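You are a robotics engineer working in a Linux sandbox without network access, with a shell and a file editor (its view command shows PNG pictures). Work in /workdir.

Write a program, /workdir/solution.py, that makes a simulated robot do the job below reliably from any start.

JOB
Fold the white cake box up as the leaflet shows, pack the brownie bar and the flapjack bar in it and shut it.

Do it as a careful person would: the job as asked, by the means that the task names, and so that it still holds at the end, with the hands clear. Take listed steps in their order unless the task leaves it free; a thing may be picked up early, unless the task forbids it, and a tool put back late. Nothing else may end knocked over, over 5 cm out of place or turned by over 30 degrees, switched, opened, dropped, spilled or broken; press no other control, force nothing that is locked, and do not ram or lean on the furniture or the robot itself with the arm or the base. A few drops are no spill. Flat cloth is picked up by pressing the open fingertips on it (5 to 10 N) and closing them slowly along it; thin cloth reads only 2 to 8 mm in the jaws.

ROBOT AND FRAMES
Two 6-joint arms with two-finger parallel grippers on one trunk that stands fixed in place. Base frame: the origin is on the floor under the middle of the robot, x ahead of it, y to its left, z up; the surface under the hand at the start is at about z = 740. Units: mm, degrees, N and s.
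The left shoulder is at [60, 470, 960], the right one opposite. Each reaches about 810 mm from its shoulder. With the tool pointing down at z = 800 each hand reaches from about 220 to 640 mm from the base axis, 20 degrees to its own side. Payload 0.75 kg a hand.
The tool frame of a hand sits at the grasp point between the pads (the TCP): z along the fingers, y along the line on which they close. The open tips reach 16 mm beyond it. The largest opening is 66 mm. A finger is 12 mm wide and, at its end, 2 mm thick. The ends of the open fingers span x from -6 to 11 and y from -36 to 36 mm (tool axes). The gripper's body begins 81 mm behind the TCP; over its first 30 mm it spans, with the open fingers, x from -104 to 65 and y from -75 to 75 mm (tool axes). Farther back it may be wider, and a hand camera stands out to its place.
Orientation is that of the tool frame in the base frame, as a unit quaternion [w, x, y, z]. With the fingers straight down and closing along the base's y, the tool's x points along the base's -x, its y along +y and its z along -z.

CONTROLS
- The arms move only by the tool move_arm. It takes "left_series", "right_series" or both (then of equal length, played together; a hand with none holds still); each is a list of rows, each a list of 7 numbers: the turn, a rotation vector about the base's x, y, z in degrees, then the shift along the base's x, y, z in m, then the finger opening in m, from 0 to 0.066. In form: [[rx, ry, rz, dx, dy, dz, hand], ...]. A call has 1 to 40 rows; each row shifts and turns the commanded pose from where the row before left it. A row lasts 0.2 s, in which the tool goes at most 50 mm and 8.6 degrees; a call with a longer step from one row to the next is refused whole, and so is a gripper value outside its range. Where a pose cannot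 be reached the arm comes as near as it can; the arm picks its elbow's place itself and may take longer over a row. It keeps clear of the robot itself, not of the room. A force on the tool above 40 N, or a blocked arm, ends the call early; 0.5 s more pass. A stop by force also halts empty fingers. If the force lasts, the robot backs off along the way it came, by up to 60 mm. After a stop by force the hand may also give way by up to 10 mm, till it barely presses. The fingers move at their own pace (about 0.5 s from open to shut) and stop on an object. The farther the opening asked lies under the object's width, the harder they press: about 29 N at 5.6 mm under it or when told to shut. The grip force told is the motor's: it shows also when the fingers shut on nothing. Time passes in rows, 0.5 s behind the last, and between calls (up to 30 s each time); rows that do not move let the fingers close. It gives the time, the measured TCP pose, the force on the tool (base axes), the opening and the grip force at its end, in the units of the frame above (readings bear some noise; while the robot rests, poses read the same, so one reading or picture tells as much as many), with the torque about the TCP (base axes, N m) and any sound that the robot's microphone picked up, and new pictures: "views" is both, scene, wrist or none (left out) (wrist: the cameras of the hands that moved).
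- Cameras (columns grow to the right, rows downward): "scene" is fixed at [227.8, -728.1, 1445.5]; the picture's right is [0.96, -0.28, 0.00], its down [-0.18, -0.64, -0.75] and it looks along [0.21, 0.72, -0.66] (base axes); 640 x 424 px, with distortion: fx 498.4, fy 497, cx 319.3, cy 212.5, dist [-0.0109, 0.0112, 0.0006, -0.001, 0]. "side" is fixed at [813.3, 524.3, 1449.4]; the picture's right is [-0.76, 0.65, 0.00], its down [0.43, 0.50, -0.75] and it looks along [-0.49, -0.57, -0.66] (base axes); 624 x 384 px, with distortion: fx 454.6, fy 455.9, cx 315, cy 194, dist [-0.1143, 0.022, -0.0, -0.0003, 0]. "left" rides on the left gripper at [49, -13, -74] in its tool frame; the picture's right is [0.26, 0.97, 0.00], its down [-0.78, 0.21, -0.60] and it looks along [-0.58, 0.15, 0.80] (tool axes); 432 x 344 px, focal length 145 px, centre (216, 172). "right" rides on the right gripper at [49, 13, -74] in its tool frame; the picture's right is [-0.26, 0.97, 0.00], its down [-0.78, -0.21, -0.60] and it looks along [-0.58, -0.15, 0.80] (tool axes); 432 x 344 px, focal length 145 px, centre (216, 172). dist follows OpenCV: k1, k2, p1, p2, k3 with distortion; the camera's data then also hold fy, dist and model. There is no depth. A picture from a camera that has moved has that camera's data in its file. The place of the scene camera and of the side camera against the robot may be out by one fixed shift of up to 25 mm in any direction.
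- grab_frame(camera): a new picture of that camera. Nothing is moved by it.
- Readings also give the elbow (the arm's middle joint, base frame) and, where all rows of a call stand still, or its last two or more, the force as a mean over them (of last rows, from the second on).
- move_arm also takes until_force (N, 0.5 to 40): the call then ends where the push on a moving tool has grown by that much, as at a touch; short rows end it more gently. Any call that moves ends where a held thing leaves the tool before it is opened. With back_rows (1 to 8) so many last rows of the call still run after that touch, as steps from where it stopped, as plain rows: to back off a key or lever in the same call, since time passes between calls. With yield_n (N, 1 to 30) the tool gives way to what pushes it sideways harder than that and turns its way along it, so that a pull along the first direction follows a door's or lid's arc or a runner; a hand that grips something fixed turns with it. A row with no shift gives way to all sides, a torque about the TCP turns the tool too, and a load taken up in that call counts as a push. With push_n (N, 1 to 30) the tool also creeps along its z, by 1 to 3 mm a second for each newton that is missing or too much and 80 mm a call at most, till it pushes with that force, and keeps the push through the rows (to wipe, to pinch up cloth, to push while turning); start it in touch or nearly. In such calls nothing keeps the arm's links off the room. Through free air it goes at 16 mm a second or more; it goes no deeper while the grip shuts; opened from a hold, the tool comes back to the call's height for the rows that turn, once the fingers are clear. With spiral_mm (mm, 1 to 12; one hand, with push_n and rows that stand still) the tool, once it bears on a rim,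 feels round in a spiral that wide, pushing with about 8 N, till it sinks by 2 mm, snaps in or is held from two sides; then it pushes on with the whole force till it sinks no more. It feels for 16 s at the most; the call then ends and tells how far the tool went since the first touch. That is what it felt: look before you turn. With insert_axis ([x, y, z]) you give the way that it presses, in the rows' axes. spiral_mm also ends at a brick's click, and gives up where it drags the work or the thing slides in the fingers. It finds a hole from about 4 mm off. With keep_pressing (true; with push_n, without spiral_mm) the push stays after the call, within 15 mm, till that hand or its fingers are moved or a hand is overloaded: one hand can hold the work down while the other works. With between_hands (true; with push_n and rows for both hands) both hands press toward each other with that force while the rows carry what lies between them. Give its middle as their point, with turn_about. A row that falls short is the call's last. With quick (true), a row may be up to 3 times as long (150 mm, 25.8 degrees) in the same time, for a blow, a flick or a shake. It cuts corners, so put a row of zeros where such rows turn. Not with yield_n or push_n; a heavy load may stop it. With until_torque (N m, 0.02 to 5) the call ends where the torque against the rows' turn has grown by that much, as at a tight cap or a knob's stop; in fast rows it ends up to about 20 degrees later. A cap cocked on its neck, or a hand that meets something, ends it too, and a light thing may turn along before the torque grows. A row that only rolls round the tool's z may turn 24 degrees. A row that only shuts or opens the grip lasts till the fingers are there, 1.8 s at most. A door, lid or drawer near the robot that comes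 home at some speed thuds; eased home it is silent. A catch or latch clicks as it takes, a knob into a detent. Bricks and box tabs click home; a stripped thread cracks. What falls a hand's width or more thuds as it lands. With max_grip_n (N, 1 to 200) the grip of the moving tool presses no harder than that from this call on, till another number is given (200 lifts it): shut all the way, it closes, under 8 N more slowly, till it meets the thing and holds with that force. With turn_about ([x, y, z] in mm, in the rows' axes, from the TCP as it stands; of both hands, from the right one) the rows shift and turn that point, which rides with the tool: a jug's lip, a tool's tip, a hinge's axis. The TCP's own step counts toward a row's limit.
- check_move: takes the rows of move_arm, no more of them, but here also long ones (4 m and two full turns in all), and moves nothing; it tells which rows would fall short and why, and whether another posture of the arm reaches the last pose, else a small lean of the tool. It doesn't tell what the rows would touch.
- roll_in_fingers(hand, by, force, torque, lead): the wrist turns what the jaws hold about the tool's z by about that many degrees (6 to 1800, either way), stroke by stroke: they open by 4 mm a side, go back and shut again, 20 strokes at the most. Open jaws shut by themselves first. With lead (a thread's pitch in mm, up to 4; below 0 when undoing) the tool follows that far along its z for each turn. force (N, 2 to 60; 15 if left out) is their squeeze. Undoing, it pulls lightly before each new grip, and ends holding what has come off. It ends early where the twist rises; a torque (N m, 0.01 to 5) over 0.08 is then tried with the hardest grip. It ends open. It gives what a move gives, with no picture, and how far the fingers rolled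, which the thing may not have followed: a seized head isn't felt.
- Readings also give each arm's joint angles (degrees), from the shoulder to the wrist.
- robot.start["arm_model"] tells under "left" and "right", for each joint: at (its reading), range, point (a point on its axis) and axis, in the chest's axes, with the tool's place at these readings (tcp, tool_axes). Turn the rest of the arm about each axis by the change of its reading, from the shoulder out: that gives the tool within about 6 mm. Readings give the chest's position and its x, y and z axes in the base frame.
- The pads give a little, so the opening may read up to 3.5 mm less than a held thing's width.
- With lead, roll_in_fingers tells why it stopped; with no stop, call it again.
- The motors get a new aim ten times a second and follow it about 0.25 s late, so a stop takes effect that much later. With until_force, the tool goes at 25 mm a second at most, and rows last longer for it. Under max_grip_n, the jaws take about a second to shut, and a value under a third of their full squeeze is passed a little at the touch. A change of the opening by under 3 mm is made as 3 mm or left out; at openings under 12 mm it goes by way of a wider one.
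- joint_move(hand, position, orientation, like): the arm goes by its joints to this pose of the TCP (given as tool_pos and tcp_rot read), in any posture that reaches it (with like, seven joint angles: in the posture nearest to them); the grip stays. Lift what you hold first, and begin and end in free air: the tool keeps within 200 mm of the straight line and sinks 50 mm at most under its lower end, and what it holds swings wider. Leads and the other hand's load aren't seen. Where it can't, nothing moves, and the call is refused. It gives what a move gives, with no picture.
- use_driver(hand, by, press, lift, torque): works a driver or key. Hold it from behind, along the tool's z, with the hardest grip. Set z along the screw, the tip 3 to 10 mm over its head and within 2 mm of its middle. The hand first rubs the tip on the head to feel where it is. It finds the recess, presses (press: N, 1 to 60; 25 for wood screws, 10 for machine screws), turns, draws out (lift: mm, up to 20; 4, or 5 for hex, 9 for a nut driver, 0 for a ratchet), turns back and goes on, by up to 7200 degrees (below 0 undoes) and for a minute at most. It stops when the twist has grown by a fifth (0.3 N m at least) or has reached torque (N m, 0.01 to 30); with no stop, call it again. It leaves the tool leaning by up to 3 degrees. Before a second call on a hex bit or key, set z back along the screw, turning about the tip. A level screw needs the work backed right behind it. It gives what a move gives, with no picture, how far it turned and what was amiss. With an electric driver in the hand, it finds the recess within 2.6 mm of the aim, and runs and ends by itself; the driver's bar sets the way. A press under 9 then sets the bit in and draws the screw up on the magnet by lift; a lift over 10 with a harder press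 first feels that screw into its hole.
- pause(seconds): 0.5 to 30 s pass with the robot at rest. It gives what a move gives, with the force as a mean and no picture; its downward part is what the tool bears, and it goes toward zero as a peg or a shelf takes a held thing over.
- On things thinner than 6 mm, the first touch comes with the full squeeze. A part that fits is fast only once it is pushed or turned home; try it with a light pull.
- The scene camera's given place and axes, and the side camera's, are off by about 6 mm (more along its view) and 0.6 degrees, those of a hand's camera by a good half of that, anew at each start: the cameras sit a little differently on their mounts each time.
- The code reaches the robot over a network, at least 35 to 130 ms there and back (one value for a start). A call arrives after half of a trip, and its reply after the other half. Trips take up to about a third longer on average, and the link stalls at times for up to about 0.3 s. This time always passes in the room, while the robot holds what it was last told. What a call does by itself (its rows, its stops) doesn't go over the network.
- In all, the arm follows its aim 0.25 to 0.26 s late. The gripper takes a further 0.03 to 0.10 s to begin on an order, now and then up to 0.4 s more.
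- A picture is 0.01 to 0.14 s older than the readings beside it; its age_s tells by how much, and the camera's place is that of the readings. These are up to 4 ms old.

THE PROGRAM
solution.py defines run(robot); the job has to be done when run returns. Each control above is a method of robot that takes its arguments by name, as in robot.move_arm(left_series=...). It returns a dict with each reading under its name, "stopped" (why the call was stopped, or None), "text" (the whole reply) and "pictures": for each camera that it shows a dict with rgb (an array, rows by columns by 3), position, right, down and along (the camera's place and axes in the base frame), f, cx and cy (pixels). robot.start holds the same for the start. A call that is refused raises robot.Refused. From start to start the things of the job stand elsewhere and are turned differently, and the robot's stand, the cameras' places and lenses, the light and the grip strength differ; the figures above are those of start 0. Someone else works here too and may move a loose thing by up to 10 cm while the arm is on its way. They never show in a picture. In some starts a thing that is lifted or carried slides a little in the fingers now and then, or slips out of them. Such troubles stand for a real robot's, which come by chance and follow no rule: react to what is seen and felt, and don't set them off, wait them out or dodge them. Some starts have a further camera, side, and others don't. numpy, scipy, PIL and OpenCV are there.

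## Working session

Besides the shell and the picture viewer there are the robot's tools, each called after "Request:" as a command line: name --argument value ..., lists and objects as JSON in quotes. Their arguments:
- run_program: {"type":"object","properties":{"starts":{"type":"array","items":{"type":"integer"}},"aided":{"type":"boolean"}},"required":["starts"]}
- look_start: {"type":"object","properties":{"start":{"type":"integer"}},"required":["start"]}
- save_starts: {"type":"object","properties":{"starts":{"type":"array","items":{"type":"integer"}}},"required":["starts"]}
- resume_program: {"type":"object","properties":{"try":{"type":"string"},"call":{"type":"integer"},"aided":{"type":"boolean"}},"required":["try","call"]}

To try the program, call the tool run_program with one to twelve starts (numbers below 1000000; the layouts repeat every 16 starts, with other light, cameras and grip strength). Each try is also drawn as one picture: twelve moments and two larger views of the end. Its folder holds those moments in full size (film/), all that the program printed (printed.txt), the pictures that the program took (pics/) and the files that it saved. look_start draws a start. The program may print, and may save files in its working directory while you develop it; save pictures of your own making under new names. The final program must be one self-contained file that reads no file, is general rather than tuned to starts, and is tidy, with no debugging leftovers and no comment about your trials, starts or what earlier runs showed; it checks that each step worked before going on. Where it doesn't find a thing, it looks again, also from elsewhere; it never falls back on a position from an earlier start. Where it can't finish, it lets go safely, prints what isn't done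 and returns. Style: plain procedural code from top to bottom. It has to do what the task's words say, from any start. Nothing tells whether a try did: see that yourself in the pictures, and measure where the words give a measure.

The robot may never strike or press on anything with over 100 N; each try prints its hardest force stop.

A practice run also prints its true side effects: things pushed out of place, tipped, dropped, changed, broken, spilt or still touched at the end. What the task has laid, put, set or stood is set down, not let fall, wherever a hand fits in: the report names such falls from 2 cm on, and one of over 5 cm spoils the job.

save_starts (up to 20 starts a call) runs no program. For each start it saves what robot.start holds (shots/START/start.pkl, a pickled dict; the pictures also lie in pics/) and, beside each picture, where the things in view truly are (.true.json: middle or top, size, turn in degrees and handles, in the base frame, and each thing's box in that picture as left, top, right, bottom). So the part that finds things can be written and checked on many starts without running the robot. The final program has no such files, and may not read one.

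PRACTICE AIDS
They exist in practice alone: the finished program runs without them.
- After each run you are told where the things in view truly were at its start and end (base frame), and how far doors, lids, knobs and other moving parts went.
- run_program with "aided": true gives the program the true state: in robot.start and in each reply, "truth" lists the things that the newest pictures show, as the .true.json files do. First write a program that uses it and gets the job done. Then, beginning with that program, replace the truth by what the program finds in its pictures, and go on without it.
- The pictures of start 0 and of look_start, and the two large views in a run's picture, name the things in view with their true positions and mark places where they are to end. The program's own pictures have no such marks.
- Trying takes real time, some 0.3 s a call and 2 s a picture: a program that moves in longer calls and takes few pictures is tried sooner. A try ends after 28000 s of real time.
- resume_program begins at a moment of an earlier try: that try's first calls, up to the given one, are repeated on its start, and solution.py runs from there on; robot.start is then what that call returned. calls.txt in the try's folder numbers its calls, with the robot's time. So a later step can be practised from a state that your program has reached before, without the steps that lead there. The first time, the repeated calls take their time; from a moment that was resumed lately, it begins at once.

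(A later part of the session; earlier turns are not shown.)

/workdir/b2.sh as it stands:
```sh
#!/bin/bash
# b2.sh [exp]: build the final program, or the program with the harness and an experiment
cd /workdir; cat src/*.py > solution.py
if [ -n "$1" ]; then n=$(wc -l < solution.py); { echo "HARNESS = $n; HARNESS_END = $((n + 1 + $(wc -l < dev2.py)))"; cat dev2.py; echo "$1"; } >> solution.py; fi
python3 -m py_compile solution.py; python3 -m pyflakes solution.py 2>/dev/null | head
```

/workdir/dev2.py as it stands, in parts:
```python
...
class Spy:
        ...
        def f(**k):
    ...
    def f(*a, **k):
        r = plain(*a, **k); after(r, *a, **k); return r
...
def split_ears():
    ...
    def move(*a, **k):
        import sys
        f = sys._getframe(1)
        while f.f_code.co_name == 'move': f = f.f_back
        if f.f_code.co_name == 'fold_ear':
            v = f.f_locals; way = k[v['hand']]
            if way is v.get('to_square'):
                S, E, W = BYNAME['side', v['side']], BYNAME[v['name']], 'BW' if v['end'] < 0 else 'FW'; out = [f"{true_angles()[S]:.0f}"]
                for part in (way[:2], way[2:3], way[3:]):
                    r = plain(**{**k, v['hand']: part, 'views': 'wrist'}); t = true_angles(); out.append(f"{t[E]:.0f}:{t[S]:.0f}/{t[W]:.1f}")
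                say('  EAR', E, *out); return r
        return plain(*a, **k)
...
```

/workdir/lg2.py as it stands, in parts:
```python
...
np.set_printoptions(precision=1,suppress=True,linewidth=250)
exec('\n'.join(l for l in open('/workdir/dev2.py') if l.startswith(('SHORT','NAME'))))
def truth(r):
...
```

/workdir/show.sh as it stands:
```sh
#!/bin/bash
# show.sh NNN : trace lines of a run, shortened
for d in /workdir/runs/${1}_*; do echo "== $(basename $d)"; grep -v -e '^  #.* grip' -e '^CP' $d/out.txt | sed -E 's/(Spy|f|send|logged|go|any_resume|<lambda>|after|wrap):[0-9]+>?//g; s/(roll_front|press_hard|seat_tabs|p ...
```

Request:
resume_program --try "159_start208" --call 461 --aided true

```text
start 208: the program ran to its end; ended at 962 s after 51 calls; force stops 0; side effects: cake box lid is still touched; picture: runs/161_start208/film.png
truly, at the start (base frame, mm): white cake box middle [415.0, -59.0, 741.0], turned -161.0 degrees; brownie bar middle [340.0, 301.0, 749.0], turned -92.0 degrees; white cake box inside top [415.0, -60.0, 743.0], turned -161.0 degrees; flapjack bar middle [527.0, 154.0, 749.0], turned -102.0 degrees; white cake box right side middle [312.0, -94.0, 741.0], turned to -0.0 degrees (shut 90.0, open 0.0); white cake box right front ear middle [276.0, 13.0, 741.0], turned to -0.0 degrees (shut 90.0, open 0.0); white cake box front wall middle [378.0, 49.0, 741.0], turned to -0.0 degrees (shut 90.0, open 0.0); white cake box right back ear middle [349.0, -200.0, 741.0], turned to 0.0 degrees (shut 90.0, open 0.0); white cake box back wall middle [452.0, -166.0, 741.0], turned to -0.0 degrees (shut 90.0, open 0.0); white cake box wall top middle [368.0, 77.0, 741.0], turned to -0.0 degrees (shut 90.0, open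 0.0); white cake box inner wall middle [358.0, 105.0, 741.0], turned to -0.0 degrees (shut 90.0, open 0.0); white cake box left side middle [517.0, -23.0, 741.0], turned to -0.0 degrees (shut 90.0, open 0.0); white cake box left front ear middle [480.0, 83.0, 741.0], turned to -0.0 degrees (shut 90.0, open 0.0); white cake box left back ear middle [553.0, -130.0, 741.0], turned to 0.0 degrees (shut 90.0, open 0.0); white cake box right lid wing middle [396.0, -303.0, 741.0], turned to 0.0 degrees (shut 90.0, open 0.0); white cake box lid middle [487.0, -268.0, 741.0], turned to 0.0 degrees (shut 90.0, open 0.0)
truly, at the end (base frame, mm): white cake box middle [406.0, 110.0, 742.0], turned -179.0 degrees; brownie bar middle [340.0, 301.0, 749.0], turned -92.0 degrees; white cake box inside top [406.0, 109.0, 743.0], turned -179.0 degrees; flapjack bar middle [465.0, 314.0, 749.0], turned -90.0 degrees; white cake box lid middle [410.0, -111.0, 741.0], turned to 0.0 degrees (shut 90.0, open 0.0); white cake box lid flap middle [411.0, -200.0, 762.0], turned to 68.0 degrees (shut 90.0, open 0.0); white cake box back wall middle [408.0, -3.0, 741.0], turned to 0.0 degrees (shut 90.0, open 0.0); white cake box right lid wing middle [333.0, -116.0, 762.0], turned to 89.4 degrees (shut 90.0, open 0.0); white cake box left lid wing middle [486.0, -113.0, 762.0], turned to 93.1 degrees (shut 90.0, open 0.0); white cake box right back ear middle [355.0, 28.0, 768.0], turned to 93.9 degrees (shut 90.0, open 0.0); white cake box left back ear middle [459.0, 30.0, 767.0], turned to 93.5 degrees (shut 90.0, open 0.0); white cake box right side middle [324.0, 109.0, 768.0], turned to 89.9 degrees (shut 90.0, open 0.0); white cake box left side middle [486.0, 112.0, 768.0], turned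 to 91.4 degrees (shut 90.0, open 0.0); white cake box inner wall middle [404.0, 190.0, 768.0], turned to 87.8 degrees (shut 90.0, open 0.0); white cake box wall top middle [404.0, 194.0, 795.0], turned to 91.4 degrees (shut 90.0, open 0.0); leaflet middle [799.0, -83.0, 873.0], turned -88.0 degrees
truly, parts that move: white cake box right side turns from 90 (shut) to 0 (open) degrees: -0 at the start, -0 to 89.9 on the way, 89.9 at the end; white cake box right front ear turns from 90 (shut) to 0 (open) degrees: -0 at the start, -0 to -0 on the way, -0 at the end; white cake box front wall turns from 90 (shut) to 0 (open) degrees: -0 at the start, -0 to -0 on the way, -0 at the end; white cake box right back ear turns from 90 (shut) to 0 (open) degrees: 0 at the start, 0 to 93.9 on the way, 93.9 at the end; white cake box back wall turns from 90 (shut) to 0 (open) degrees: -0 at the start, -0 to -0 on the way, 0 at the end; white cake box wall top turns from 90 (shut) to 0 (open) degrees: -0 at the start, -0 to 91.5 on the way, 91.4 at the end; white cake box inner wall turns from 90 (shut) to 0 (open) degrees: -0 at the start, -0 to 87.8 on the way, 87.8 at the end; white cake box left side turns from 90 (shut) to 0 (open) degrees: -0 at the start, -0 to 91.4 on the way, 91.4 at the end
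```

```bash
cd /workdir; n=$(ls -d runs/* | tail -1 | xargs basename | cut -c1-3); ./show.sh $n 150 | head -30; ./b2.sh "def run(robot):
    split_ears(); go(robot, ('159_start210', 11), last=13)"
```

```text
== 161_start208
  #464 located [401.3 108.8   0.6] dbox [4.7 1.2 0.4] bare 0.000 RW 18/21 | RS=90 LS=91 RBE=94 LBE=94 WT=92 IW=88 RW=21 LW=20 LF=20
  FOLD RW 30/10 40/9 55/10 137/9
  #477 located [399.7 109.8   1.2] dbox [ 5.3  0.2 -0.2] bare 0.000 RW 94/89 | RW=89
STEP 23 fold_flap RW ok call 478 t=903 cpu=1 peak 27 l fold_flap:1146>fold_over:1122>travel:355 | 
  #481 located [399.8 109.9   1.1] dbox [ 5.2  0.1 -0.1] bare 0.000 LW 17/20 | 
  FOLD LW 38/16 52/16 71/16 158/1
  #494 located [400.4 109.6   1.1] dbox [ 5.6  0.4 -0.1] bare 0.000 LW 94/93 | LW=93
STEP 24 fold_flap LW ok call 495 t=931 cpu=1 peak 26 r fold_flap:1146>fold_over:1125 | 
  #498 located [400.1 111.1   1.1] dbox [ 5.9 -1.1 -0.1] bare 0.000 LF 13/20 | 
  FOLD LF 20/11 32/12 49/16 95/21
  #511 located [400.9 108.3   1. ] dbox [5.1 1.7 0. ] bare 0.000 LF 67/68 | LF=68
STEP 25 fold_flap LF ok call 512 t=962 cpu=1 peak 26 l fold_flap:1143>fold_over:1122>travel:355 | 
END RS=90 LS=91 RBE=94 LBE=94 WT=91 IW=88 BW=0 LID=0 RW=89 LW=93 LF=68 [-63. 192.   9.] [ 63. 203.   9.]
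```

Request:
resume_program --try "159_start210" --call 227 --aided true

```text
start 210: the program ran to its end; ended at 546 s after 35 calls; force stops 0; side effects: cake box is still touched; picture: runs/162_start210/film.png
truly, at the start (base frame, mm): white cake box middle [419.0, -128.0, 741.0], turned -157.0 degrees; brownie bar middle [305.0, 115.0, 749.0], turned -108.0 degrees; white cake box inside top [419.0, -130.0, 743.0], turned -157.0 degrees; flapjack bar middle [523.0, 226.0, 749.0], turned -178.0 degrees; white cake box inner wall middle [351.0, 30.0, 741.0], turned to -0.0 degrees (shut 90.0, open 0.0); white cake box wall top middle [362.0, 3.0, 741.0], turned to -0.0 degrees (shut 90.0, open 0.0); white cake box left front ear middle [474.0, 18.0, 741.0], turned to -0.0 degrees (shut 90.0, open 0.0); white cake box front wall middle [374.0, -24.0, 741.0], turned to -0.0 degrees (shut 90.0, open 0.0); white cake box right side middle [319.0, -171.0, 741.0], turned to -0.0 degrees (shut 90.0, open 0.0); white cake box right front ear middle [275.0, -67.0, 741.0], turned to -0.0 degrees (shut 90.0, open 0.0); white cake box right back ear middle [363.0, -274.0, 741.0], turned to 0.0 degrees (shut 90.0, open 0.0); white cake box back wall middle [463.0, -233.0, 741.0], turned to -0.0 degrees (shut 90.0, open 0.0); white cake box left side middle [518.0, -86.0, 741.0], turned to -0.0 degrees (shut 90.0, open 0.0); white cake box left back ear middle [562.0, -189.0, 741.0], turned to 0.0 degrees (shut 90.0, open 0.0); white cake box right lid wing middle [417.0, -373.0, 741.0], turned to 0.0 degrees (shut 90.0, open 0.0); white cake box lid middle [506.0, -332.0, 741.0], turned to 0.0 degrees (shut 90.0, open 0.0)
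truly, at the end (base frame, mm): white cake box middle [387.0, -10.0, 741.0], turned -179.0 degrees; brownie bar middle [438.0, 318.0, 749.0], turned -90.0 degrees; white cake box inside top [387.0, -11.0, 743.0], turned -179.0 degrees; flapjack bar middle [557.0, 320.0, 749.0], turned 90.0 degrees; white cake box right front ear middle [334.0, 74.0, 767.0], turned to 88.0 degrees (shut 90.0, open 0.0); white cake box right back ear middle [337.0, -96.0, 767.0], turned to 85.2 degrees (shut 90.0, open 0.0); white cake box left back ear middle [442.0, -89.0, 769.0], turned to 96.0 degrees (shut 90.0, open 0.0); white cake box back wall middle [389.0, -123.0, 742.0], turned to 0.0 degrees (shut 90.0, open 0.0); white cake box right side middle [306.0, -11.0, 768.0], turned to 91.7 degrees (shut 90.0, open 0.0); white cake box left side middle [469.0, -8.0, 768.0], turned to 88.3 degrees (shut 90.0, open 0.0); white cake box front wall middle [385.0, 104.0, 742.0], turned to 0.0 degrees (shut 90.0, open 0.0); white cake box left front ear middle [438.0, 75.0, 769.0], turned to 89.1 degrees (shut 90.0, open 0.0); white cake box wall top middle [384.0, 134.0, 742.0], turned to 0.1 degrees (shut 90.0, open 0.0); white cake box inner wall middle [384.0, 163.0, 742.0], turned to 0.0 degrees (shut 90.0, open 0.0); white cake box lid middle [391.0, -231.0, 742.0], turned to -0.0 degrees (shut 90.0, open 0.0); white cake box right lid wing middle [294.0, -236.0, 742.0], turned to 0.0 degrees (shut 90.0, open 0.0)
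truly, parts that move: white cake box inner wall turns from 90 (shut) to 0 (open) degrees: -0 at the start, -0 to -0 on the way, 0 at the end; white cake box wall top turns from 90 (shut) to 0 (open) degrees: -0 at the start, -0 to 0.1 on the way, 0.1 at the end; white cake box left front ear turns from 90 (shut) to 0 (open) degrees: -0 at the start, -71 to 150.9 on the way, 89.1 at the end; white cake box front wall turns from 90 (shut) to 0 (open) degrees: -0 at the start, -0 to 0.8 on the way, 0 at the end; white cake box right side turns from 90 (shut) to 0 (open) degrees: -0 at the start, -0 to 157.2 on the way, 91.7 at the end; white cake box right front ear turns from 90 (shut) to 0 (open) degrees: -0 at the start, -66.5 to 149.1 on the way, 88 at the end; white cake box right back ear turns from 90 (shut) to 0 (open) degrees: 0 at the start, -66.5 to 156.4 on the way, 85.2 at the end; white cake box back wall turns from 90 (shut) to 0 (open) degrees: -0 at the start, -1.2 to 0.1 on the way, 0 at the end
```

```bash
cd /workdir; n=$(ls -d runs/* | tail -1 | xargs basename | cut -c1-3); ./show.sh $n 150 | head -30
```

```text
== 162_start210
  #231 located [390.9 -14.7   1.1] dbox [-5.9  3.7 -0.1] bare 0.007 | RS=90 LS=89 RFE=-36 LFE=-38 RBE=92 LBE=96
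  #240 located [392.1 -12.8   1.1] dbox [-5.1  3.8 -0.1] bare 0.011 | RBE=87
  EAR LFE 89 15:89/0.0 30:89/0.0 87:89/0.0
  #248 ear LFE 85/89
STEP 12 fold_ear 1 1 ok call 249 t=520 cpu=1 peak 25 r fold_ear:1179 | LFE=89
  #253 located [392.4 -13.2   0.9] dbox [-5.4  4.2  0.1] bare 0.003 | 
  EAR RFE 91 15:89/0.0 31:89/0.0 88:90/0.0
  #261 ear RFE 90/88
STEP 13 fold_ear -1 1 ok call 262 t=546 cpu=1 peak 25 r fold_ear:1176 | RS=92 RFE=88
END RS=92 LS=88 RFE=88 LFE=89 RBE=85 LBE=96 FW=0 WT=0 IW=0 BW=0 LID=-0 RW=0 LW=0 [ 57. 327.   9.] [176. 327.   9.]
```

```bash
cd /workdir; sed -i 's/        f = sys._getframe(1)\n        if f.f_code.co_name == .fold_ear.:/X/' dev2.py; python3 - <<'EOF'
s = open('/workdir/dev2.py').read()
a = "        f = sys._getframe(1)\n        if f.f_code.co_name == 'fold_ear':"
assert s.count(a) == 1
open('/workdir/dev2.py', 'w').write(s.replace(a, "        f = sys._getframe(1)\n        while f.f_code.co_name == 'move': f = f.f_back\n        if f.f_code.co_name == 'fold_ear':"))
EOF
./b2.sh "def run(robot):
    split_folds(); split_ears(); go(robot)"; diff -r src src_151 | grep -c '^[<>]'
```

```text
47
```

Request:
run_program --starts '[212,213,214,215,216,217,218,219,220,221,222,223]' --aided true

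```text
start 212: the program ran to its end; ended at 1217 s after 636 calls; force stops 0; side effects: none; picture: runs/163_start212/film.png
truly, at the start (base frame, mm): white cake box middle [449.0, -41.0, 741.0], turned 150.0 degrees; brownie bar middle [270.0, 239.0, 749.0], turned -120.0 degrees; white cake box inside top [449.0, -42.0, 743.0], turned 150.0 degrees; flapjack bar middle [476.0, 199.0, 749.0], turned 111.0 degrees; white cake box right front ear middle [412.0, 111.0, 741.0], turned to -0.0 degrees (shut 90.0, open 0.0); white cake box inner wall middle [535.0, 109.0, 741.0], turned to -0.0 degrees (shut 90.0, open 0.0); white cake box wall top middle [521.0, 84.0, 741.0], turned to -0.0 degrees (shut 90.0, open 0.0); white cake box right back ear middle [300.0, -84.0, 741.0], turned to 0.0 degrees (shut 90.0, open 0.0); white cake box back wall middle [393.0, -139.0, 741.0], turned to -0.0 degrees (shut 90.0, open 0.0); white cake box front wall middle [506.0, 58.0, 741.0], turned to -0.0 degrees (shut 90.0, open 0.0); white cake box right lid wing middle [253.0, -187.0, 741.0], turned to 0.0 degrees (shut 90.0, open 0.0); white cake box lid middle [339.0, -232.0, 741.0], turned to 0.0 degrees (shut 90.0, open 0.0); white cake box right side middle [356.0, 13.0, 741.0], turned to -0.0 degrees (shut 90.0, open 0.0); white cake box left back ear middle [487.0, -192.0, 741.0], turned to 0.0 degrees (shut 90.0, open 0.0); white cake box left lid wing middle [422.0, -284.0, 741.0], turned to 0.0 degrees (shut 90.0, open 0.0); white cake box left side middle [543.0, -94.0, 741.0], turned to -0.0 degrees (shut 90.0, open 0.0)
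truly, at the end (base frame, mm): white cake box middle [401.0, 103.0, 741.0], turned 179.0 degrees; brownie bar middle [399.0, 122.0, 752.0], turned -91.0 degrees; white cake box wall top middle [403.0, 186.0, 795.0], turned to 90.0 degrees (shut 90.0, open 0.0); white cake box right front ear middle [351.0, 187.0, 768.0], turned to 89.6 degrees (shut 90.0, open 0.0); white cake box front wall middle [403.0, 189.0, 768.0], turned to 89.5 degrees (shut 90.0, open 0.0); white cake box lid flap middle [403.0, 178.0, 773.0], turned to 87.8 degrees (shut 90.0, open 0.0); white cake box inner wall middle [403.0, 182.0, 768.0], turned to 89.2 degrees (shut 90.0, open 0.0); white cake box left front ear middle [455.0, 185.0, 767.0], turned to 89.6 degrees (shut 90.0, open 0.0); white cake box lid middle [401.0, 96.0, 795.0], turned to 91.9 degrees (shut 90.0, open 0.0); white cake box right lid wing middle [326.0, 101.0, 774.0], turned to 94.7 degrees (shut 90.0, open 0.0); white cake box right side middle [319.0, 105.0, 768.0], turned to 89.7 degrees (shut 90.0, open 0.0); white cake box left lid wing middle [475.0, 97.0, 774.0], turned to 97.3 degrees (shut 90.0, open 0.0); white cake box left side middle [482.0, 101.0, 768.0], turned to 91.1 degrees (shut 90.0, open 0.0); white cake box right back ear middle [347.0, 22.0, 768.0], turned to 92.1 degrees (shut 90.0, open 0.0); white cake box back wall middle [399.0, 15.0, 768.0], turned to 87.9 degrees (shut 90.0, open 0.0); white cake box left back ear middle [451.0, 20.0, 767.0], turned to 93.1 degrees (shut 90.0, open 0.0)
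truly, parts that move: white cake box right front ear turns from 90 (shut) to 0 (open) degrees: -0 at the start, -42.8 to 149.7 on the way, 89.6 at the end; white cake box inner wall turns from 90 (shut) to 0 (open) degrees: -0 at the start, -0 to 110.8 on the way, 89.2 at the end; white cake box wall top turns from 90 (shut) to 0 (open) degrees: -0 at the start, -0 to 94.1 on the way, 90 at the end; white cake box right back ear turns from 90 (shut) to 0 (open) degrees: 0 at the start, -42.8 to 157.4 on the way, 92.1 at the end; white cake box back wall turns from 90 (shut) to 0 (open) degrees: -0 at the start, -1.8 to 90.6 on the way, 87.9 at the end; white cake box front wall turns from 90 (shut) to 0 (open) degrees: -0 at the start, -0.1 to 90.5 on the way, 89.5 at the end; white cake box right lid wing turns from 90 (shut) to 0 (open) degrees: 0 at the start, 0 to 159.3 on the way, 94.7 at the end; white cake box lid turns from 90 (shut) to 0 (open) degrees: 0 at the start, -0.8 to 91.9 on the way, 91.9 at the end

start 213: the program ran to its end; ended at 1151 s after 608 calls; force stops 0; side effects: none; picture: runs/163_start213/film.png
truly, at the start (base frame, mm): white cake box middle [410.0, -110.0, 741.0], turned -175.0 degrees; brownie bar middle [314.0, 229.0, 749.0], turned 164.0 degrees; white cake box inside top [410.0, -112.0, 743.0], turned -175.0 degrees; flapjack bar middle [477.0, 254.0, 749.0], turned 139.0 degrees; white cake box right front ear middle [292.0, -7.0, 741.0], turned to -0.0 degrees (shut 90.0, open 0.0); white cake box right side middle [302.0, -120.0, 741.0], turned to -0.0 degrees (shut 90.0, open 0.0); white cake box inner wall middle [395.0, 62.0, 741.0], turned to -0.0 degrees (shut 90.0, open 0.0); white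 cake box front wall middle [400.0, 2.0, 741.0], turned to -0.0 degrees (shut 90.0, open 0.0); white cake box wall top middle [397.0, 32.0, 741.0], turned to -0.0 degrees (shut 90.0, open 0.0); white cake box right back ear middle [311.0, -232.0, 741.0], turned to 0.0 degrees (shut 90.0, open 0.0); white cake box left front ear middle [508.0, 11.0, 741.0], turned to -0.0 degrees (shut 90.0, open 0.0); white cake box back wall middle [419.0, -223.0, 741.0], turned to -0.0 degrees (shut 90.0, open 0.0); white cake box left side middle [517.0, -101.0, 741.0], turned to -0.0 degrees (shut 90.0, open 0.0); leaflet middle [680.0, -38.0, 873.0], turned -82.0 degrees; white cake box right lid wing middle [331.0, -343.0, 741.0], turned to 0.0 degrees (shut 90.0, open 0.0); white cake box left back ear middle [527.0, -213.0, 741.0], turned to 0.0 degrees (shut 90.0, open 0.0)
truly, at the end (base frame, mm): white cake box middle [392.0, 115.0, 741.0], turned -180.0 degrees; brownie bar middle [390.0, 134.0, 752.0], turned 90.0 degrees; white cake box inside top [392.0, 113.0, 743.0], turned -180.0 degrees; flapjack bar middle [393.0, 72.0, 752.0], turned 91.0 degrees; white cake box wall top middle [392.0, 198.0, 794.0], turned to 92.0 degrees (shut 90.0, open 0.0); white cake box right front ear middle [340.0, 198.0, 768.0], turned to 89.6 degrees (shut 90.0, open 0.0); white cake box front wall middle [392.0, 201.0, 768.0], turned to 89.5 degrees (shut 90.0, open 0.0); white cake box inner wall middle [392.0, 194.0, 768.0], turned to 87.8 degrees (shut 90.0, open 0.0); white cake box lid flap middle [392.0, 190.0, 772.0], turned to 86.9 degrees (shut 90.0, open 0.0); white cake box left front ear middle [443.0, 198.0, 768.0], turned to 89.6 degrees (shut 90.0, open 0.0); white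 cake box lid middle [392.0, 107.0, 794.0], turned to 92.3 degrees (shut 90.0, open 0.0); white cake box right lid wing middle [316.0, 111.0, 774.0], turned to 94.1 degrees (shut 90.0, open 0.0); white cake box right side middle [310.0, 114.0, 768.0], turned to 90.6 degrees (shut 90.0, open 0.0); white cake box left lid wing middle [468.0, 111.0, 774.0], turned to 91.3 degrees (shut 90.0, open 0.0); white cake box left side middle [473.0, 115.0, 768.0], turned to 91.0 degrees (shut 90.0, open 0.0); white cake box right back ear middle [340.0, 32.0, 768.0], turned to 91.0 degrees (shut 90.0, open 0.0)
truly, parts that move: white cake box right front ear turns from 90 (shut) to 0 (open) degrees: -0 at the start, -67.4 to 149.5 on the way, 89.6 at the end; white cake box right side turns from 90 (shut) to 0 (open) degrees: -0 at the start, -0 to 157.5 on the way, 90.6 at the end; white cake box inner wall turns from 90 (shut) to 0 (open) degrees: -0 at the start, -0 to 133.9 on the way, 87.8 at the end; white cake box front wall turns from 90 (shut) to 0 (open) degrees: -0 at the start, -0.1 to 90.6 on the way, 89.5 at the end; white cake box wall top turns from 90 (shut) to 0 (open) degrees: -0 at the start, -0 to 95 on the way, 92 at the end; white cake box right back ear turns from 90 (shut) to 0 (open) degrees: 0 at the start, -67.4 to 157.2 on the way, 91 at the end; white cake box left front ear turns from 90 (shut) to 0 (open) degrees: -0 at the start, -71.4 to 153.8 on the way, 89.6 at the end; white cake box back wall turns from 90 (shut) to 0 (open) degrees: -0 at the start, -1.7 to 90.6 on the way, 87.7 at the end

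start 214: the program ran to its end; ended at 1290 s after 663 calls; force stops 1, the hardest at 40 N; side effects: none; picture: runs/163_start214/film.png
truly, at the start (base frame, mm): white cake box middle [420.0, -283.0, 741.0], turned 141.0 degrees; brownie bar middle [363.0, 2.0, 749.0], turned -87.0 degrees; white cake box inside top [419.0, -285.0, 743.0], turned 141.0 degrees; flapjack bar middle [526.0, -28.0, 749.0], turned 71.0 degrees; white cake box back wall middle [349.0, -372.0, 741.0], turned to -0.0 degrees (shut 90.0, open 0.0); white cake box right back ear middle [265.0, -304.0, 741.0], turned to 0.0 degrees (shut 90.0, open 0.0); white cake box right side middle [335.0, -216.0, 741.0], turned to -0.0 degrees (shut 90.0, open 0.0); white cake box left back ear middle [434.0, -439.0, 741.0], turned to 0.0 degrees (shut 90.0, open 0.0); white cake box left side middle [504.0, -351.0, 741.0], turned to -0.0 degrees (shut 90.0, open 0.0); white cake box lid middle [281.0, -456.0, 741.0], turned to 0.0 degrees (shut 90.0, open 0.0); leaflet middle [505.0, -550.0, 873.0], turned -132.0 degrees; white cake box front wall middle [491.0, -195.0, 741.0], turned to -0.0 degrees (shut 90.0, open 0.0); white cake box right lid wing middle [203.0, -398.0, 741.0], turned to 0.0 degrees (shut 90.0, open 0.0); white cake box left lid wing middle [355.0, -520.0, 741.0], turned to 0.0 degrees (shut 90.0, open 0.0); white cake box right front ear middle [406.0, -128.0, 741.0], turned to -0.0 degrees (shut 90.0, open 0.0); white cake box wall top middle [509.0, -172.0, 741.0], turned to -0.0 degrees (shut 90.0, open 0.0)
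truly, at the end (base frame, mm): white cake box middle [400.0, 98.0, 741.0], turned 178.0 degrees; brownie bar middle [400.0, 121.0, 752.0], turned -91.0 degrees; white cake box inside top [399.0, 96.0, 743.0], turned 178.0 degrees; flapjack bar middle [400.0, 59.0, 752.0], turned 89.0 degrees; white cake box wall top middle [402.0, 181.0, 794.0], turned to 91.9 degrees (shut 90.0, open 0.0); white cake box right front ear middle [350.0, 183.0, 768.0], turned to 89.6 degrees (shut 90.0, open 0.0); white cake box front wall middle [402.0, 185.0, 768.0], turned to 89.5 degrees (shut 90.0, open 0.0); white cake box lid flap middle [402.0, 173.0, 774.0], turned to 88.1 degrees (shut 90.0, open 0.0); white cake box inner wall middle [402.0, 178.0, 768.0], turned to 87.3 degrees (shut 90.0, open 0.0); white cake box left front ear middle [454.0, 180.0, 768.0], turned to 89.6 degrees (shut 90.0, open 0.0); leaflet middle [505.0, -550.0, 873.0], turned -132.0 degrees; white cake box lid middle [399.0, 91.0, 795.0], turned to 91.6 degrees (shut 90.0, open 0.0); white cake box right lid wing middle [324.0, 97.0, 775.0], turned to 93.1 degrees (shut 90.0, open 0.0); white cake box right side middle [318.0, 100.0, 768.0], turned to 89.8 degrees (shut 90.0, open 0.0); white cake box left lid wing middle [475.0, 92.0, 775.0], turned to 95.2 degrees (shut 90.0, open 0.0); white cake box left side middle [481.0, 95.0, 768.0], turned to 90.8 degrees (shut 90.0, open 0.0)
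truly, parts that move: white cake box back wall turns from 90 (shut) to 0 (open) degrees: -0 at the start, -1.4 to 90.6 on the way, 87.9 at the end; white cake box right back ear turns from 90 (shut) to 0 (open) degrees: 0 at the start, -60.5 to 160.3 on the way, 92.4 at the end; white cake box right side turns from 90 (shut) to 0 (open) degrees: -0 at the start, -0 to 155.4 on the way, 89.8 at the end; white cake box left back ear turns from 90 (shut) to 0 (open) degrees: 0 at the start, -67.5 to 158.5 on the way, 93.1 at the end; white cake box left side turns from 90 (shut) to 0 (open) degrees: -0 at the start, -0 to 157.7 on the way, 90.8 at the end; white cake box lid turns from 90 (shut) to 0 (open) degrees: 0 at the start, -0.4 to 91.6 on the way, 91.6 at the end; white cake box front wall turns from 90 (shut) to 0 (open) degrees: -0 at the start, -0.1 to 90.5 on the way, 89.5 at the end; white cake box right lid wing turns from 90 (shut) to 0 (open) degrees: 0 at the start, 0 to 156.5 on the way, 93.1 at the end

start 215: the program ran to its end; ended at 1205 s after 608 calls; force stops 0; side effects: none; picture: runs/163_start215/film.png
truly, at the start (base frame, mm): white cake box middle [342.0, -123.0, 741.0], turned -152.0 degrees; brownie bar middle [281.0, 207.0, 749.0], turned -78.0 degrees; white cake box inside top [343.0, -125.0, 743.0], turned -152.0 degrees; flapjack bar middle [452.0, 204.0, 749.0], turned 167.0 degrees; white cake box right side middle [246.0, -173.0, 741.0], turned to -0.0 degrees (shut 90.0, open 0.0); white cake box back wall middle [394.0, -223.0, 741.0], turned to -0.0 degrees (shut 90.0, open 0.0); white cake box right back ear middle [298.0, -273.0, 741.0], turned to 0.0 degrees (shut 90.0, open 0.0);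 white cake box left front ear middle [386.0, 27.0, 741.0], turned to -0.0 degrees (shut 90.0, open 0.0); white cake box front wall middle [289.0, -23.0, 741.0], turned to -0.0 degrees (shut 90.0, open 0.0); white cake box left side middle [438.0, -73.0, 741.0], turned to -0.0 degrees (shut 90.0, open 0.0); white cake box right front ear middle [194.0, -73.0, 741.0], turned to -0.0 degrees (shut 90.0, open 0.0); white cake box inner wall middle [262.0, 30.0, 741.0], turned to -0.0 degrees (shut 90.0, open 0.0); white cake box wall top middle [276.0, 4.0, 741.0], turned to -0.0 degrees (shut 90.0, open 0.0); white cake box left back ear middle [490.0, -173.0, 741.0], turned to 0.0 degrees (shut 90.0, open 0.0); white cake box lid middle [444.0, -319.0, 741.0], turned to 0.0 degrees (shut 90.0, open 0.0); white cake box right lid wing middle [359.0, -367.0, 741.0], turned to 0.0 degrees (shut 90.0, open 0.0)
truly, at the end (base frame, mm): white cake box middle [394.0, 109.0, 741.0], turned 179.0 degrees; brownie bar middle [394.0, 130.0, 752.0], turned -91.0 degrees; white cake box inside top [394.0, 108.0, 743.0], turned 179.0 degrees; flapjack bar middle [395.0, 68.0, 752.0], turned 90.0 degrees; white cake box wall top middle [395.0, 193.0, 794.0], turned to 91.7 degrees (shut 90.0, open 0.0); white cake box right front ear middle [342.0, 193.0, 768.0], turned to 89.6 degrees (shut 90.0, open 0.0); white cake box front wall middle [395.0, 196.0, 768.0], turned to 89.5 degrees (shut 90.0, open 0.0); white cake box inner wall middle [394.0, 189.0, 768.0], turned to 87.5 degrees (shut 90.0, open 0.0); white cake box lid flap middle [394.0, 185.0, 772.0], turned to 87.7 degrees (shut 90.0, open 0.0); white cake box left front ear middle [447.0, 192.0, 768.0], turned to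 89.6 degrees (shut 90.0, open 0.0); white cake box lid middle [394.0, 103.0, 794.0], turned to 92.1 degrees (shut 90.0, open 0.0); white cake box right lid wing middle [318.0, 107.0, 774.0], turned to 93.7 degrees (shut 90.0, open 0.0); white cake box right side middle [312.0, 110.0, 768.0], turned to 89.9 degrees (shut 90.0, open 0.0); white cake box left lid wing middle [468.0, 105.0, 774.0], turned to 96.8 degrees (shut 90.0, open 0.0); white cake box left side middle [475.0, 108.0, 768.0], turned to 89.8 degrees (shut 90.0, open 0.0); white cake box right back ear middle [340.0, 28.0, 768.0], turned to 92.8 degrees (shut 90.0, open 0.0)
truly, parts that move: white cake box right side turns from 90 (shut) to 0 (open) degrees: -0 at the start, -0 to 155.8 on the way, 89.9 at the end; white cake box back wall turns from 90 (shut) to 0 (open) degrees: -0 at the start, -1.7 to 90.6 on the way, 87.9 at the end; white cake box right back ear turns from 90 (shut) to 0 (open) degrees: 0 at the start, -61.9 to 159.3 on the way, 92.8 at the end; white cake box left front ear turns from 90 (shut) to 0 (open) degrees: -0 at the start, -67.6 to 152.3 on the way, 89.6 at the end; white cake box front wall turns from 90 (shut) to 0 (open) degrees: -0 at the start, -0.1 to 90.5 on the way, 89.5 at the end; white cake box left side turns from 90 (shut) to 0 (open) degrees: -0 at the start, -0 to 157.7 on the way, 89.8 at the end; white cake box right front ear turns from 90 (shut) to 0 (open) degrees: -0 at the start, -61.9 to 150.4 on the way, 89.6 at the end; white cake box inner wall turns from 90 (shut) to 0 (open) degrees: -0 at the start, -0 to 115.1 on the way, 87.5 at the end

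start 216: the program ran to its end; ended at 1176 s after 632 calls; force stops 0; side effects: none; picture: runs/163_start216/film.png
truly, at the start (base frame, mm): white cake box middle [388.0, -192.0, 741.0], turned -165.0 degrees; brownie bar middle [341.0, 130.0, 749.0], turned 17.0 degrees; white cake box inside top [388.0, -193.0, 743.0], turned -165.0 degrees; flapjack bar middle [462.0, 174.0, 749.0], turned 159.0 degrees; white cake box inner wall middle [344.0, -25.0, 741.0], turned to -0.0 degrees (shut 90.0, open 0.0); white cake box right side middle [283.0, -219.0, 741.0], turned to -0.0 degrees (shut 90.0, open 0.0); white cake box wall top middle [352.0, -53.0, 741.0], turned to -0.0 degrees (shut 90.0, open 0.0); white cake box right back ear middle [312.0, -328.0, 741.0], turned to 0.0 degrees (shut 90.0, open 0.0); white cake box back wall middle [416.0, -301.0, 741.0], turned to -0.0 degrees (shut 90.0, open 0.0); white cake box front wall middle [359.0, -82.0, 741.0], turned to -0.0 degrees (shut 90.0, open 0.0); white cake box right front ear middle [255.0, -110.0, 741.0], turned to -0.0 degrees (shut 90.0, open 0.0); white cake box left front ear middle [464.0, -56.0, 741.0], turned to -0.0 degrees (shut 90.0, open 0.0); white cake box left side middle [493.0, -164.0, 741.0], turned to -0.0 degrees (shut 90.0, open 0.0); white cake box left back ear middle [521.0, -273.0, 741.0], turned to 0.0 degrees (shut 90.0, open 0.0); white cake box right lid wing middle [350.0, -434.0, 741.0], turned to 0.0 degrees (shut 90.0, open 0.0); white cake box lid middle [444.0, -406.0, 741.0], turned to 0.0 degrees (shut 90.0, open 0.0)
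truly, at the end (base frame, mm): white cake box middle [394.0, 107.0, 741.0], turned 179.0 degrees; brownie bar middle [394.0, 128.0, 752.0], turned 88.0 degrees; white cake box inside top [394.0, 106.0, 743.0], turned 179.0 degrees; flapjack bar middle [392.0, 67.0, 752.0], turned 89.0 degrees; white cake box wall top middle [396.0, 191.0, 794.0], turned to 91.8 degrees (shut 90.0, open 0.0); white cake box right front ear middle [344.0, 192.0, 768.0], turned to 89.6 degrees (shut 90.0, open 0.0); white cake box front wall middle [396.0, 194.0, 768.0], turned to 89.5 degrees (shut 90.0, open 0.0); white cake box lid flap middle [396.0, 183.0, 773.0], turned to 87.8 degrees (shut 90.0, open 0.0); white cake box inner wall middle [396.0, 187.0, 768.0], turned to 87.4 degrees (shut 90.0, open 0.0); white cake box left front ear middle [447.0, 190.0, 767.0], turned to 89.6 degrees (shut 90.0, open 0.0); white cake box lid middle [394.0, 100.0, 795.0], turned to 92.0 degrees (shut 90.0, open 0.0); white cake box right lid wing middle [318.0, 106.0, 774.0], turned to 93.5 degrees (shut 90.0, open 0.0); white cake box right side middle [313.0, 109.0, 768.0], turned to 90.4 degrees (shut 90.0, open 0.0); white cake box left lid wing middle [470.0, 102.0, 774.0], turned to 91.5 degrees (shut 90.0, open 0.0); white cake box left side middle [475.0, 106.0, 768.0], turned to 91.3 degrees (shut 90.0, open 0.0); white cake box right back ear middle [340.0, 27.0, 768.0], turned to 92.1 degrees (shut 90.0, open 0.0)
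truly, parts that move: white cake box inner wall turns from 90 (shut) to 0 (open) degrees: -0 at the start, -0 to 110.2 on the way, 87.4 at the end; white cake box right side turns from 90 (shut) to 0 (open) degrees: -0 at the start, -0 to 158.7 on the way, 90.4 at the end; white cake box wall top turns from 90 (shut) to 0 (open) degrees: -0 at the start, -0 to 97.2 on the way, 91.8 at the end; white cake box right back ear turns from 90 (shut) to 0 (open) degrees: 0 at the start, -71.1 to 157.3 on the way, 92.1 at the end; white cake box back wall turns from 90 (shut) to 0 (open) degrees: -0 at the start, -1.4 to 90.6 on the way, 87.8 at the end; white cake box front wall turns from 90 (shut) to 0 (open) degrees: -0 at the start, -0.1 to 90.5 on the way, 89.5 at the end; white cake box right front ear turns from 90 (shut) to 0 (open) degrees: -0 at the start, -69.2 to 149.4 on the way, 89.6 at the end; white cake box left front ear turns from 90 (shut) to 0 (open) degrees: -0 at the start, -72.6 to 151.8 on the way, 89.6 at the end

start 217: the program ran to its end; ended at 1187 s after 643 calls; force stops 0; side effects: none; picture: runs/163_start217/film.png
truly, at the start (base frame, mm): white cake box middle [292.0, -20.0, 741.0], turned -151.0 degrees; brownie bar middle [293.0, 217.0, 749.0], turned 57.0 degrees; white cake box inside top [293.0, -22.0, 743.0], turned -151.0 degrees; flapjack bar middle [421.0, 198.0, 749.0], turned 5.0 degrees; white cake box left front ear middle [330.0, 131.0, 741.0], turned to -0.0 degrees (shut 90.0, open 0.0); white cake box back wall middle [347.0, -119.0, 741.0], turned to -0.0 degrees (shut 90.0, open 0.0); white cake box right side middle [198.0, -73.0, 741.0], turned to -0.0 degrees (shut 90.0, open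 0.0); white cake box right back ear middle [253.0, -171.0, 741.0], turned to 0.0 degrees (shut 90.0, open 0.0); white cake box left side middle [386.0, 33.0, 741.0], turned to -0.0 degrees (shut 90.0, open 0.0); white cake box front wall middle [236.0, 79.0, 741.0], turned to -0.0 degrees (shut 90.0, open 0.0); white cake box inner wall middle [207.0, 130.0, 741.0], turned to -0.0 degrees (shut 90.0, open 0.0); white cake box left back ear middle [441.0, -65.0, 741.0], turned to 0.0 degrees (shut 90.0, open 0.0); white cake box wall top middle [221.0, 105.0, 741.0], turned to -0.0 degrees (shut 90.0, open 0.0); white cake box right front ear middle [142.0, 25.0, 741.0], turned to -0.0 degrees (shut 90.0, open 0.0); white cake box lid middle [401.0, -213.0, 741.0], turned to 0.0 degrees (shut 90.0, open 0.0); white cake box right lid wing middle [317.0, -264.0, 741.0], turned to 0.0 degrees (shut 90.0, open 0.0)
truly, at the end (base frame, mm): white cake box middle [404.0, 106.0, 741.0], turned 180.0 degrees; brownie bar middle [406.0, 124.0, 752.0], turned 89.0 degrees; white cake box inside top [404.0, 105.0, 743.0], turned 180.0 degrees; flapjack bar middle [404.0, 65.0, 752.0], turned -91.0 degrees; white cake box wall top middle [405.0, 190.0, 795.0], turned to 89.1 degrees (shut 90.0, open 0.0); white cake box right front ear middle [352.0, 190.0, 768.0], turned to 89.6 degrees (shut 90.0, open 0.0); white cake box front wall middle [405.0, 193.0, 768.0], turned to 89.5 degrees (shut 90.0, open 0.0); white cake box inner wall middle [405.0, 186.0, 768.0], turned to 90.1 degrees (shut 90.0, open 0.0); white cake box lid flap middle [405.0, 182.0, 773.0], turned to 87.9 degrees (shut 90.0, open 0.0); white cake box left front ear middle [457.0, 190.0, 768.0], turned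 to 89.6 degrees (shut 90.0, open 0.0); white cake box lid middle [404.0, 100.0, 795.0], turned to 91.9 degrees (shut 90.0, open 0.0); white cake box right lid wing middle [328.0, 104.0, 774.0], turned to 92.2 degrees (shut 90.0, open 0.0); white cake box right side middle [323.0, 107.0, 768.0], turned to 89.7 degrees (shut 90.0, open 0.0); white cake box left lid wing middle [479.0, 103.0, 774.0], turned to 95.0 degrees (shut 90.0, open 0.0); white cake box left side middle [486.0, 106.0, 768.0], turned to 89.7 degrees (shut 90.0, open 0.0); leaflet middle [675.0, -229.0, 873.0], turned -99.0 degrees
truly, parts that move: white cake box left front ear turns from 90 (shut) to 0 (open) degrees: -0 at the start, -62.4 to 152.6 on the way, 89.6 at the end; white cake box back wall turns from 90 (shut) to 0 (open) degrees: -0 at the start, -1.1 to 90.6 on the way, 88 at the end; white cake box right side turns from 90 (shut) to 0 (open) degrees: -0 at the start, -0 to 156.5 on the way, 89.7 at the end; white cake box right back ear turns from 90 (shut) to 0 (open) degrees: 0 at the start, -64.2 to 159.8 on the way, 93 at the end; white cake box left side turns from 90 (shut) to 0 (open) degrees: -0 at the start, -0 to 156.1 on the way, 89.7 at the end; white cake box front wall turns from 90 (shut) to 0 (open) degrees: -0 at the start, -0.1 to 90.5 on the way, 89.5 at the end; white cake box inner wall turns from 90 (shut) to 0 (open) degrees: -0 at the start, -0 to 114.5 on the way, 90.1 at the end; white cake box left back ear turns from 90 (shut) to 0 (open) degrees: 0 at the start, -62.4 to 158.3 on the way, 93.1 at the end

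start 218: the program ran to its end; ended at 1164 s after 602 calls; force stops 0; side effects: none; picture: runs/163_start218/film.png
truly, at the start (base frame, mm): white cake box middle [425.0, -81.0, 741.0], turned 176.0 degrees; brownie bar middle [322.0, 174.0, 749.0], turned -9.0 degrees; white cake box inside top [425.0, -83.0, 743.0], turned 176.0 degrees; flapjack bar middle [457.0, 212.0, 749.0], turned -56.0 degrees; white cake box inner wall middle [439.0, 91.0, 741.0], turned to -0.0 degrees (shut 90.0, open 0.0); white cake box right side middle [317.0, -73.0, 741.0], turned to -0.0 degrees (shut 90.0, open 0.0); white cake box wall top middle [436.0, 62.0, 741.0], turned to -0.0 degrees (shut 90.0, open 0.0); white cake box right front ear middle [326.0, 39.0, 741.0], turned to -0.0 degrees (shut 90.0, open 0.0); white cake box right back ear middle [309.0, -185.0, 741.0], turned to 0.0 degrees (shut 90.0, open 0.0); white cake box front wall middle [434.0, 32.0, 741.0], turned to -0.0 degrees (shut 90.0, open 0.0); white cake box back wall middle [417.0, -194.0, 741.0], turned to -0.0 degrees (shut 90.0, open 0.0); white cake box left front ear middle [542.0, 23.0, 741.0], turned to -0.0 degrees (shut 90.0, open 0.0); white cake box right lid wing middle [311.0, -298.0, 741.0], turned to 0.0 degrees (shut 90.0, open 0.0); white cake box left side middle [533.0, -89.0, 741.0], turned to -0.0 degrees (shut 90.0, open 0.0); white cake box lid middle [408.0, -302.0, 741.0], turned to 0.0 degrees (shut 90.0, open 0.0); white cake box left back ear middle [524.0, -202.0, 741.0], turned to 0.0 degrees (shut 90.0, open 0.0)
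truly, at the end (base frame, mm): white cake box middle [390.0, 106.0, 741.0], turned 178.0 degrees; white cake box inside top [390.0, 104.0, 743.0], turned 178.0 degrees; flapjack bar middle [389.0, 63.0, 752.0], turned -92.0 degrees; white cake box wall top middle [392.0, 190.0, 795.0], turned to 89.8 degrees (shut 90.0, open 0.0); white cake box right front ear middle [340.0, 191.0, 768.0], turned to 89.6 degrees (shut 90.0, open 0.0); white cake box front wall middle [393.0, 193.0, 768.0], turned to 89.5 degrees (shut 90.0, open 0.0); white cake box lid flap middle [392.0, 181.0, 775.0], turned to 88.2 degrees (shut 90.0, open 0.0); white cake box inner wall middle [392.0, 186.0, 768.0], turned to 89.4 degrees (shut 90.0, open 0.0); white cake box left front ear middle [445.0, 188.0, 768.0], turned to 89.6 degrees (shut 90.0, open 0.0); white cake box lid middle [390.0, 99.0, 796.0], turned to 91.5 degrees (shut 90.0, open 0.0); white cake box right lid wing middle [315.0, 105.0, 775.0], turned to 95.2 degrees (shut 90.0, open 0.0); white cake box right side middle [308.0, 108.0, 768.0], turned to 89.7 degrees (shut 90.0, open 0.0); white cake box left lid wing middle [465.0, 101.0, 775.0], turned to 96.1 degrees (shut 90.0, open 0.0); white cake box left side middle [472.0, 104.0, 768.0], turned to 89.8 degrees (shut 90.0, open 0.0); white cake box right back ear middle [335.0, 25.0, 768.0], turned to 91.8 degrees (shut 90.0, open 0.0); white cake box back wall middle [388.0, 18.0, 768.0], turned to 87.8 degrees (shut 90.0, open 0.0)
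truly, parts that move: white cake box inner wall turns from 90 (shut) to 0 (open) degrees: -0 at the start, -0 to 130.1 on the way, 89.4 at the end; white cake box right side turns from 90 (shut) to 0 (open) degrees: -0 at the start, -0 to 155.2 on the way, 89.7 at the end; white cake box wall top turns from 90 (shut) to 0 (open) degrees: -0 at the start, -0.1 to 94.9 on the way, 89.8 at the end; white cake box right front ear turns from 90 (shut) to 0 (open) degrees: -0 at the start, -59.9 to 146.6 on the way, 89.6 at the end; white cake box right back ear turns from 90 (shut) to 0 (open) degrees: 0 at the start, -59.9 to 156.3 on the way, 91.8 at the end; white cake box front wall turns from 90 (shut) to 0 (open) degrees: -0 at the start, -0.1 to 90.6 on the way, 89.5 at the end; white cake box back wall turns from 90 (shut) to 0 (open) degrees: -0 at the start, -1.7 to 90.6 on the way, 87.8 at the end; white cake box left front ear turns from 90 (shut) to 0 (open) degrees: -0 at the start, -67.2 to 151.8 on the way, 89.6 at the end

start 219: the program ran to its end; ended at 1253 s after 649 calls; force stops 0; side effects: none; picture: runs/163_start219/film.png
truly, at the start (base frame, mm): white cake box middle [359.0, -59.0, 741.0], turned 158.0 degrees; brownie bar middle [312.0, 265.0, 749.0], turned 131.0 degrees; white cake box inside top [358.0, -61.0, 743.0], turned 158.0 degrees; flapjack bar middle [596.0, 224.0, 749.0], turned 162.0 degrees; white cake box right side middle [258.0, -18.0, 741.0], turned to -0.0 degrees (shut 90.0, open 0.0); white cake box right back ear middle [216.0, -122.0, 741.0], turned to 0.0 degrees (shut 90.0, open 0.0); white cake box right front ear middle [301.0, 86.0, 741.0], turned to -0.0 degrees (shut 90.0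, open 0.0); white cake box back wall middle [315.0, -164.0, 741.0], turned to -0.0 degrees (shut 90.0, open 0.0); white cake box front wall middle [402.0, 45.0, 741.0], turned to -0.0 degrees (shut 90.0, open 0.0); white cake box wall top middle [413.0, 73.0, 741.0], turned to -0.0 degrees (shut 90.0, open 0.0); white cake box inner wall middle [424.0, 100.0, 741.0], turned to -0.0 degrees (shut 90.0, open 0.0); white cake box left side middle [459.0, -100.0, 741.0], turned to -0.0 degrees (shut 90.0, open 0.0); white cake box left back ear middle [416.0, -205.0, 741.0], turned to 0.0 degrees (shut 90.0, open 0.0); white cake box left front ear middle [501.0, 4.0, 741.0], turned to -0.0 degrees (shut 90.0, open 0.0); white cake box right lid wing middle [183.0, -230.0, 741.0], turned to 0.0 degrees (shut 90.0, open 0.0); white cake box lid middle [274.0, -264.0, 741.0], turned to -0.0 degrees (shut 90.0, open 0.0)
truly, at the end (base frame, mm): white cake box middle [397.0, 111.0, 741.0], turned 180.0 degrees; brownie bar middle [398.0, 132.0, 752.0], turned 91.0 degrees; flapjack bar middle [397.0, 69.0, 752.0], turned 91.0 degrees; white cake box wall top middle [397.0, 194.0, 794.0], turned to 92.9 degrees (shut 90.0, open 0.0); white cake box right front ear middle [345.0, 194.0, 768.0], turned to 89.6 degrees (shut 90.0, open 0.0); white cake box front wall middle [397.0, 198.0, 768.0], turned to 89.5 degrees (shut 90.0, open 0.0); white cake box inner wall middle [397.0, 191.0, 768.0], turned to 87.4 degrees (shut 90.0, open 0.0); white cake box lid flap middle [397.0, 186.0, 772.0], turned to 86.2 degrees (shut 90.0, open 0.0); white cake box left front ear middle [449.0, 194.0, 768.0], turned to 89.6 degrees (shut 90.0, open 0.0); white cake box lid middle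 [397.0, 104.0, 794.0], turned to 92.4 degrees (shut 90.0, open 0.0); white cake box right lid wing middle [321.0, 107.0, 774.0], turned to 93.7 degrees (shut 90.0, open 0.0); white cake box right side middle [315.0, 111.0, 768.0], turned to 89.8 degrees (shut 90.0, open 0.0); white cake box left lid wing middle [472.0, 107.0, 774.0], turned to 95.1 degrees (shut 90.0, open 0.0); white cake box left side middle [478.0, 111.0, 768.0], turned to 90.6 degrees (shut 90.0, open 0.0); white cake box right back ear middle [345.0, 28.0, 768.0], turned to 90.8 degrees (shut 90.0, open 0.0); white cake box back wall middle [397.0, 23.0, 768.0], turned to 87.7 degrees (shut 90.0, open 0.0)
truly, parts that move: white cake box right side turns from 90 (shut) to 0 (open) degrees: -0 at the start, -0 to 153.2 on the way, 89.8 at the end; white cake box right back ear turns from 90 (shut) to 0 (open) degrees: 0 at the start, -53.3 to 158.4 on the way, 90.8 at the end; white cake box right front ear turns from 90 (shut) to 0 (open) degrees: -0 at the start, -53.3 to 148.3 on the way, 89.6 at the end; white cake box back wall turns from 90 (shut) to 0 (open) degrees: -0 at the start, -1.4 to 90.6 on the way, 87.7 at the end; white cake box front wall turns from 90 (shut) to 0 (open) degrees: -0 at the start, -0.1 to 90.5 on the way, 89.5 at the end; white cake box wall top turns from 90 (shut) to 0 (open) degrees: -0 at the start, -0 to 94.9 on the way, 92.9 at the end; white cake box inner wall turns from 90 (shut) to 0 (open) degrees: -0 at the start, -0 to 110.2 on the way, 87.4 at the end; white cake box left side turns from 90 (shut) to 0 (open) degrees: -0 at the start, -0 to 158.1 on the way, 90.6 at the end

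start 220: the program ran to its end; ended at 1216 s after 618 calls; force stops 0; side effects: none; picture: runs/163_start220/film.png
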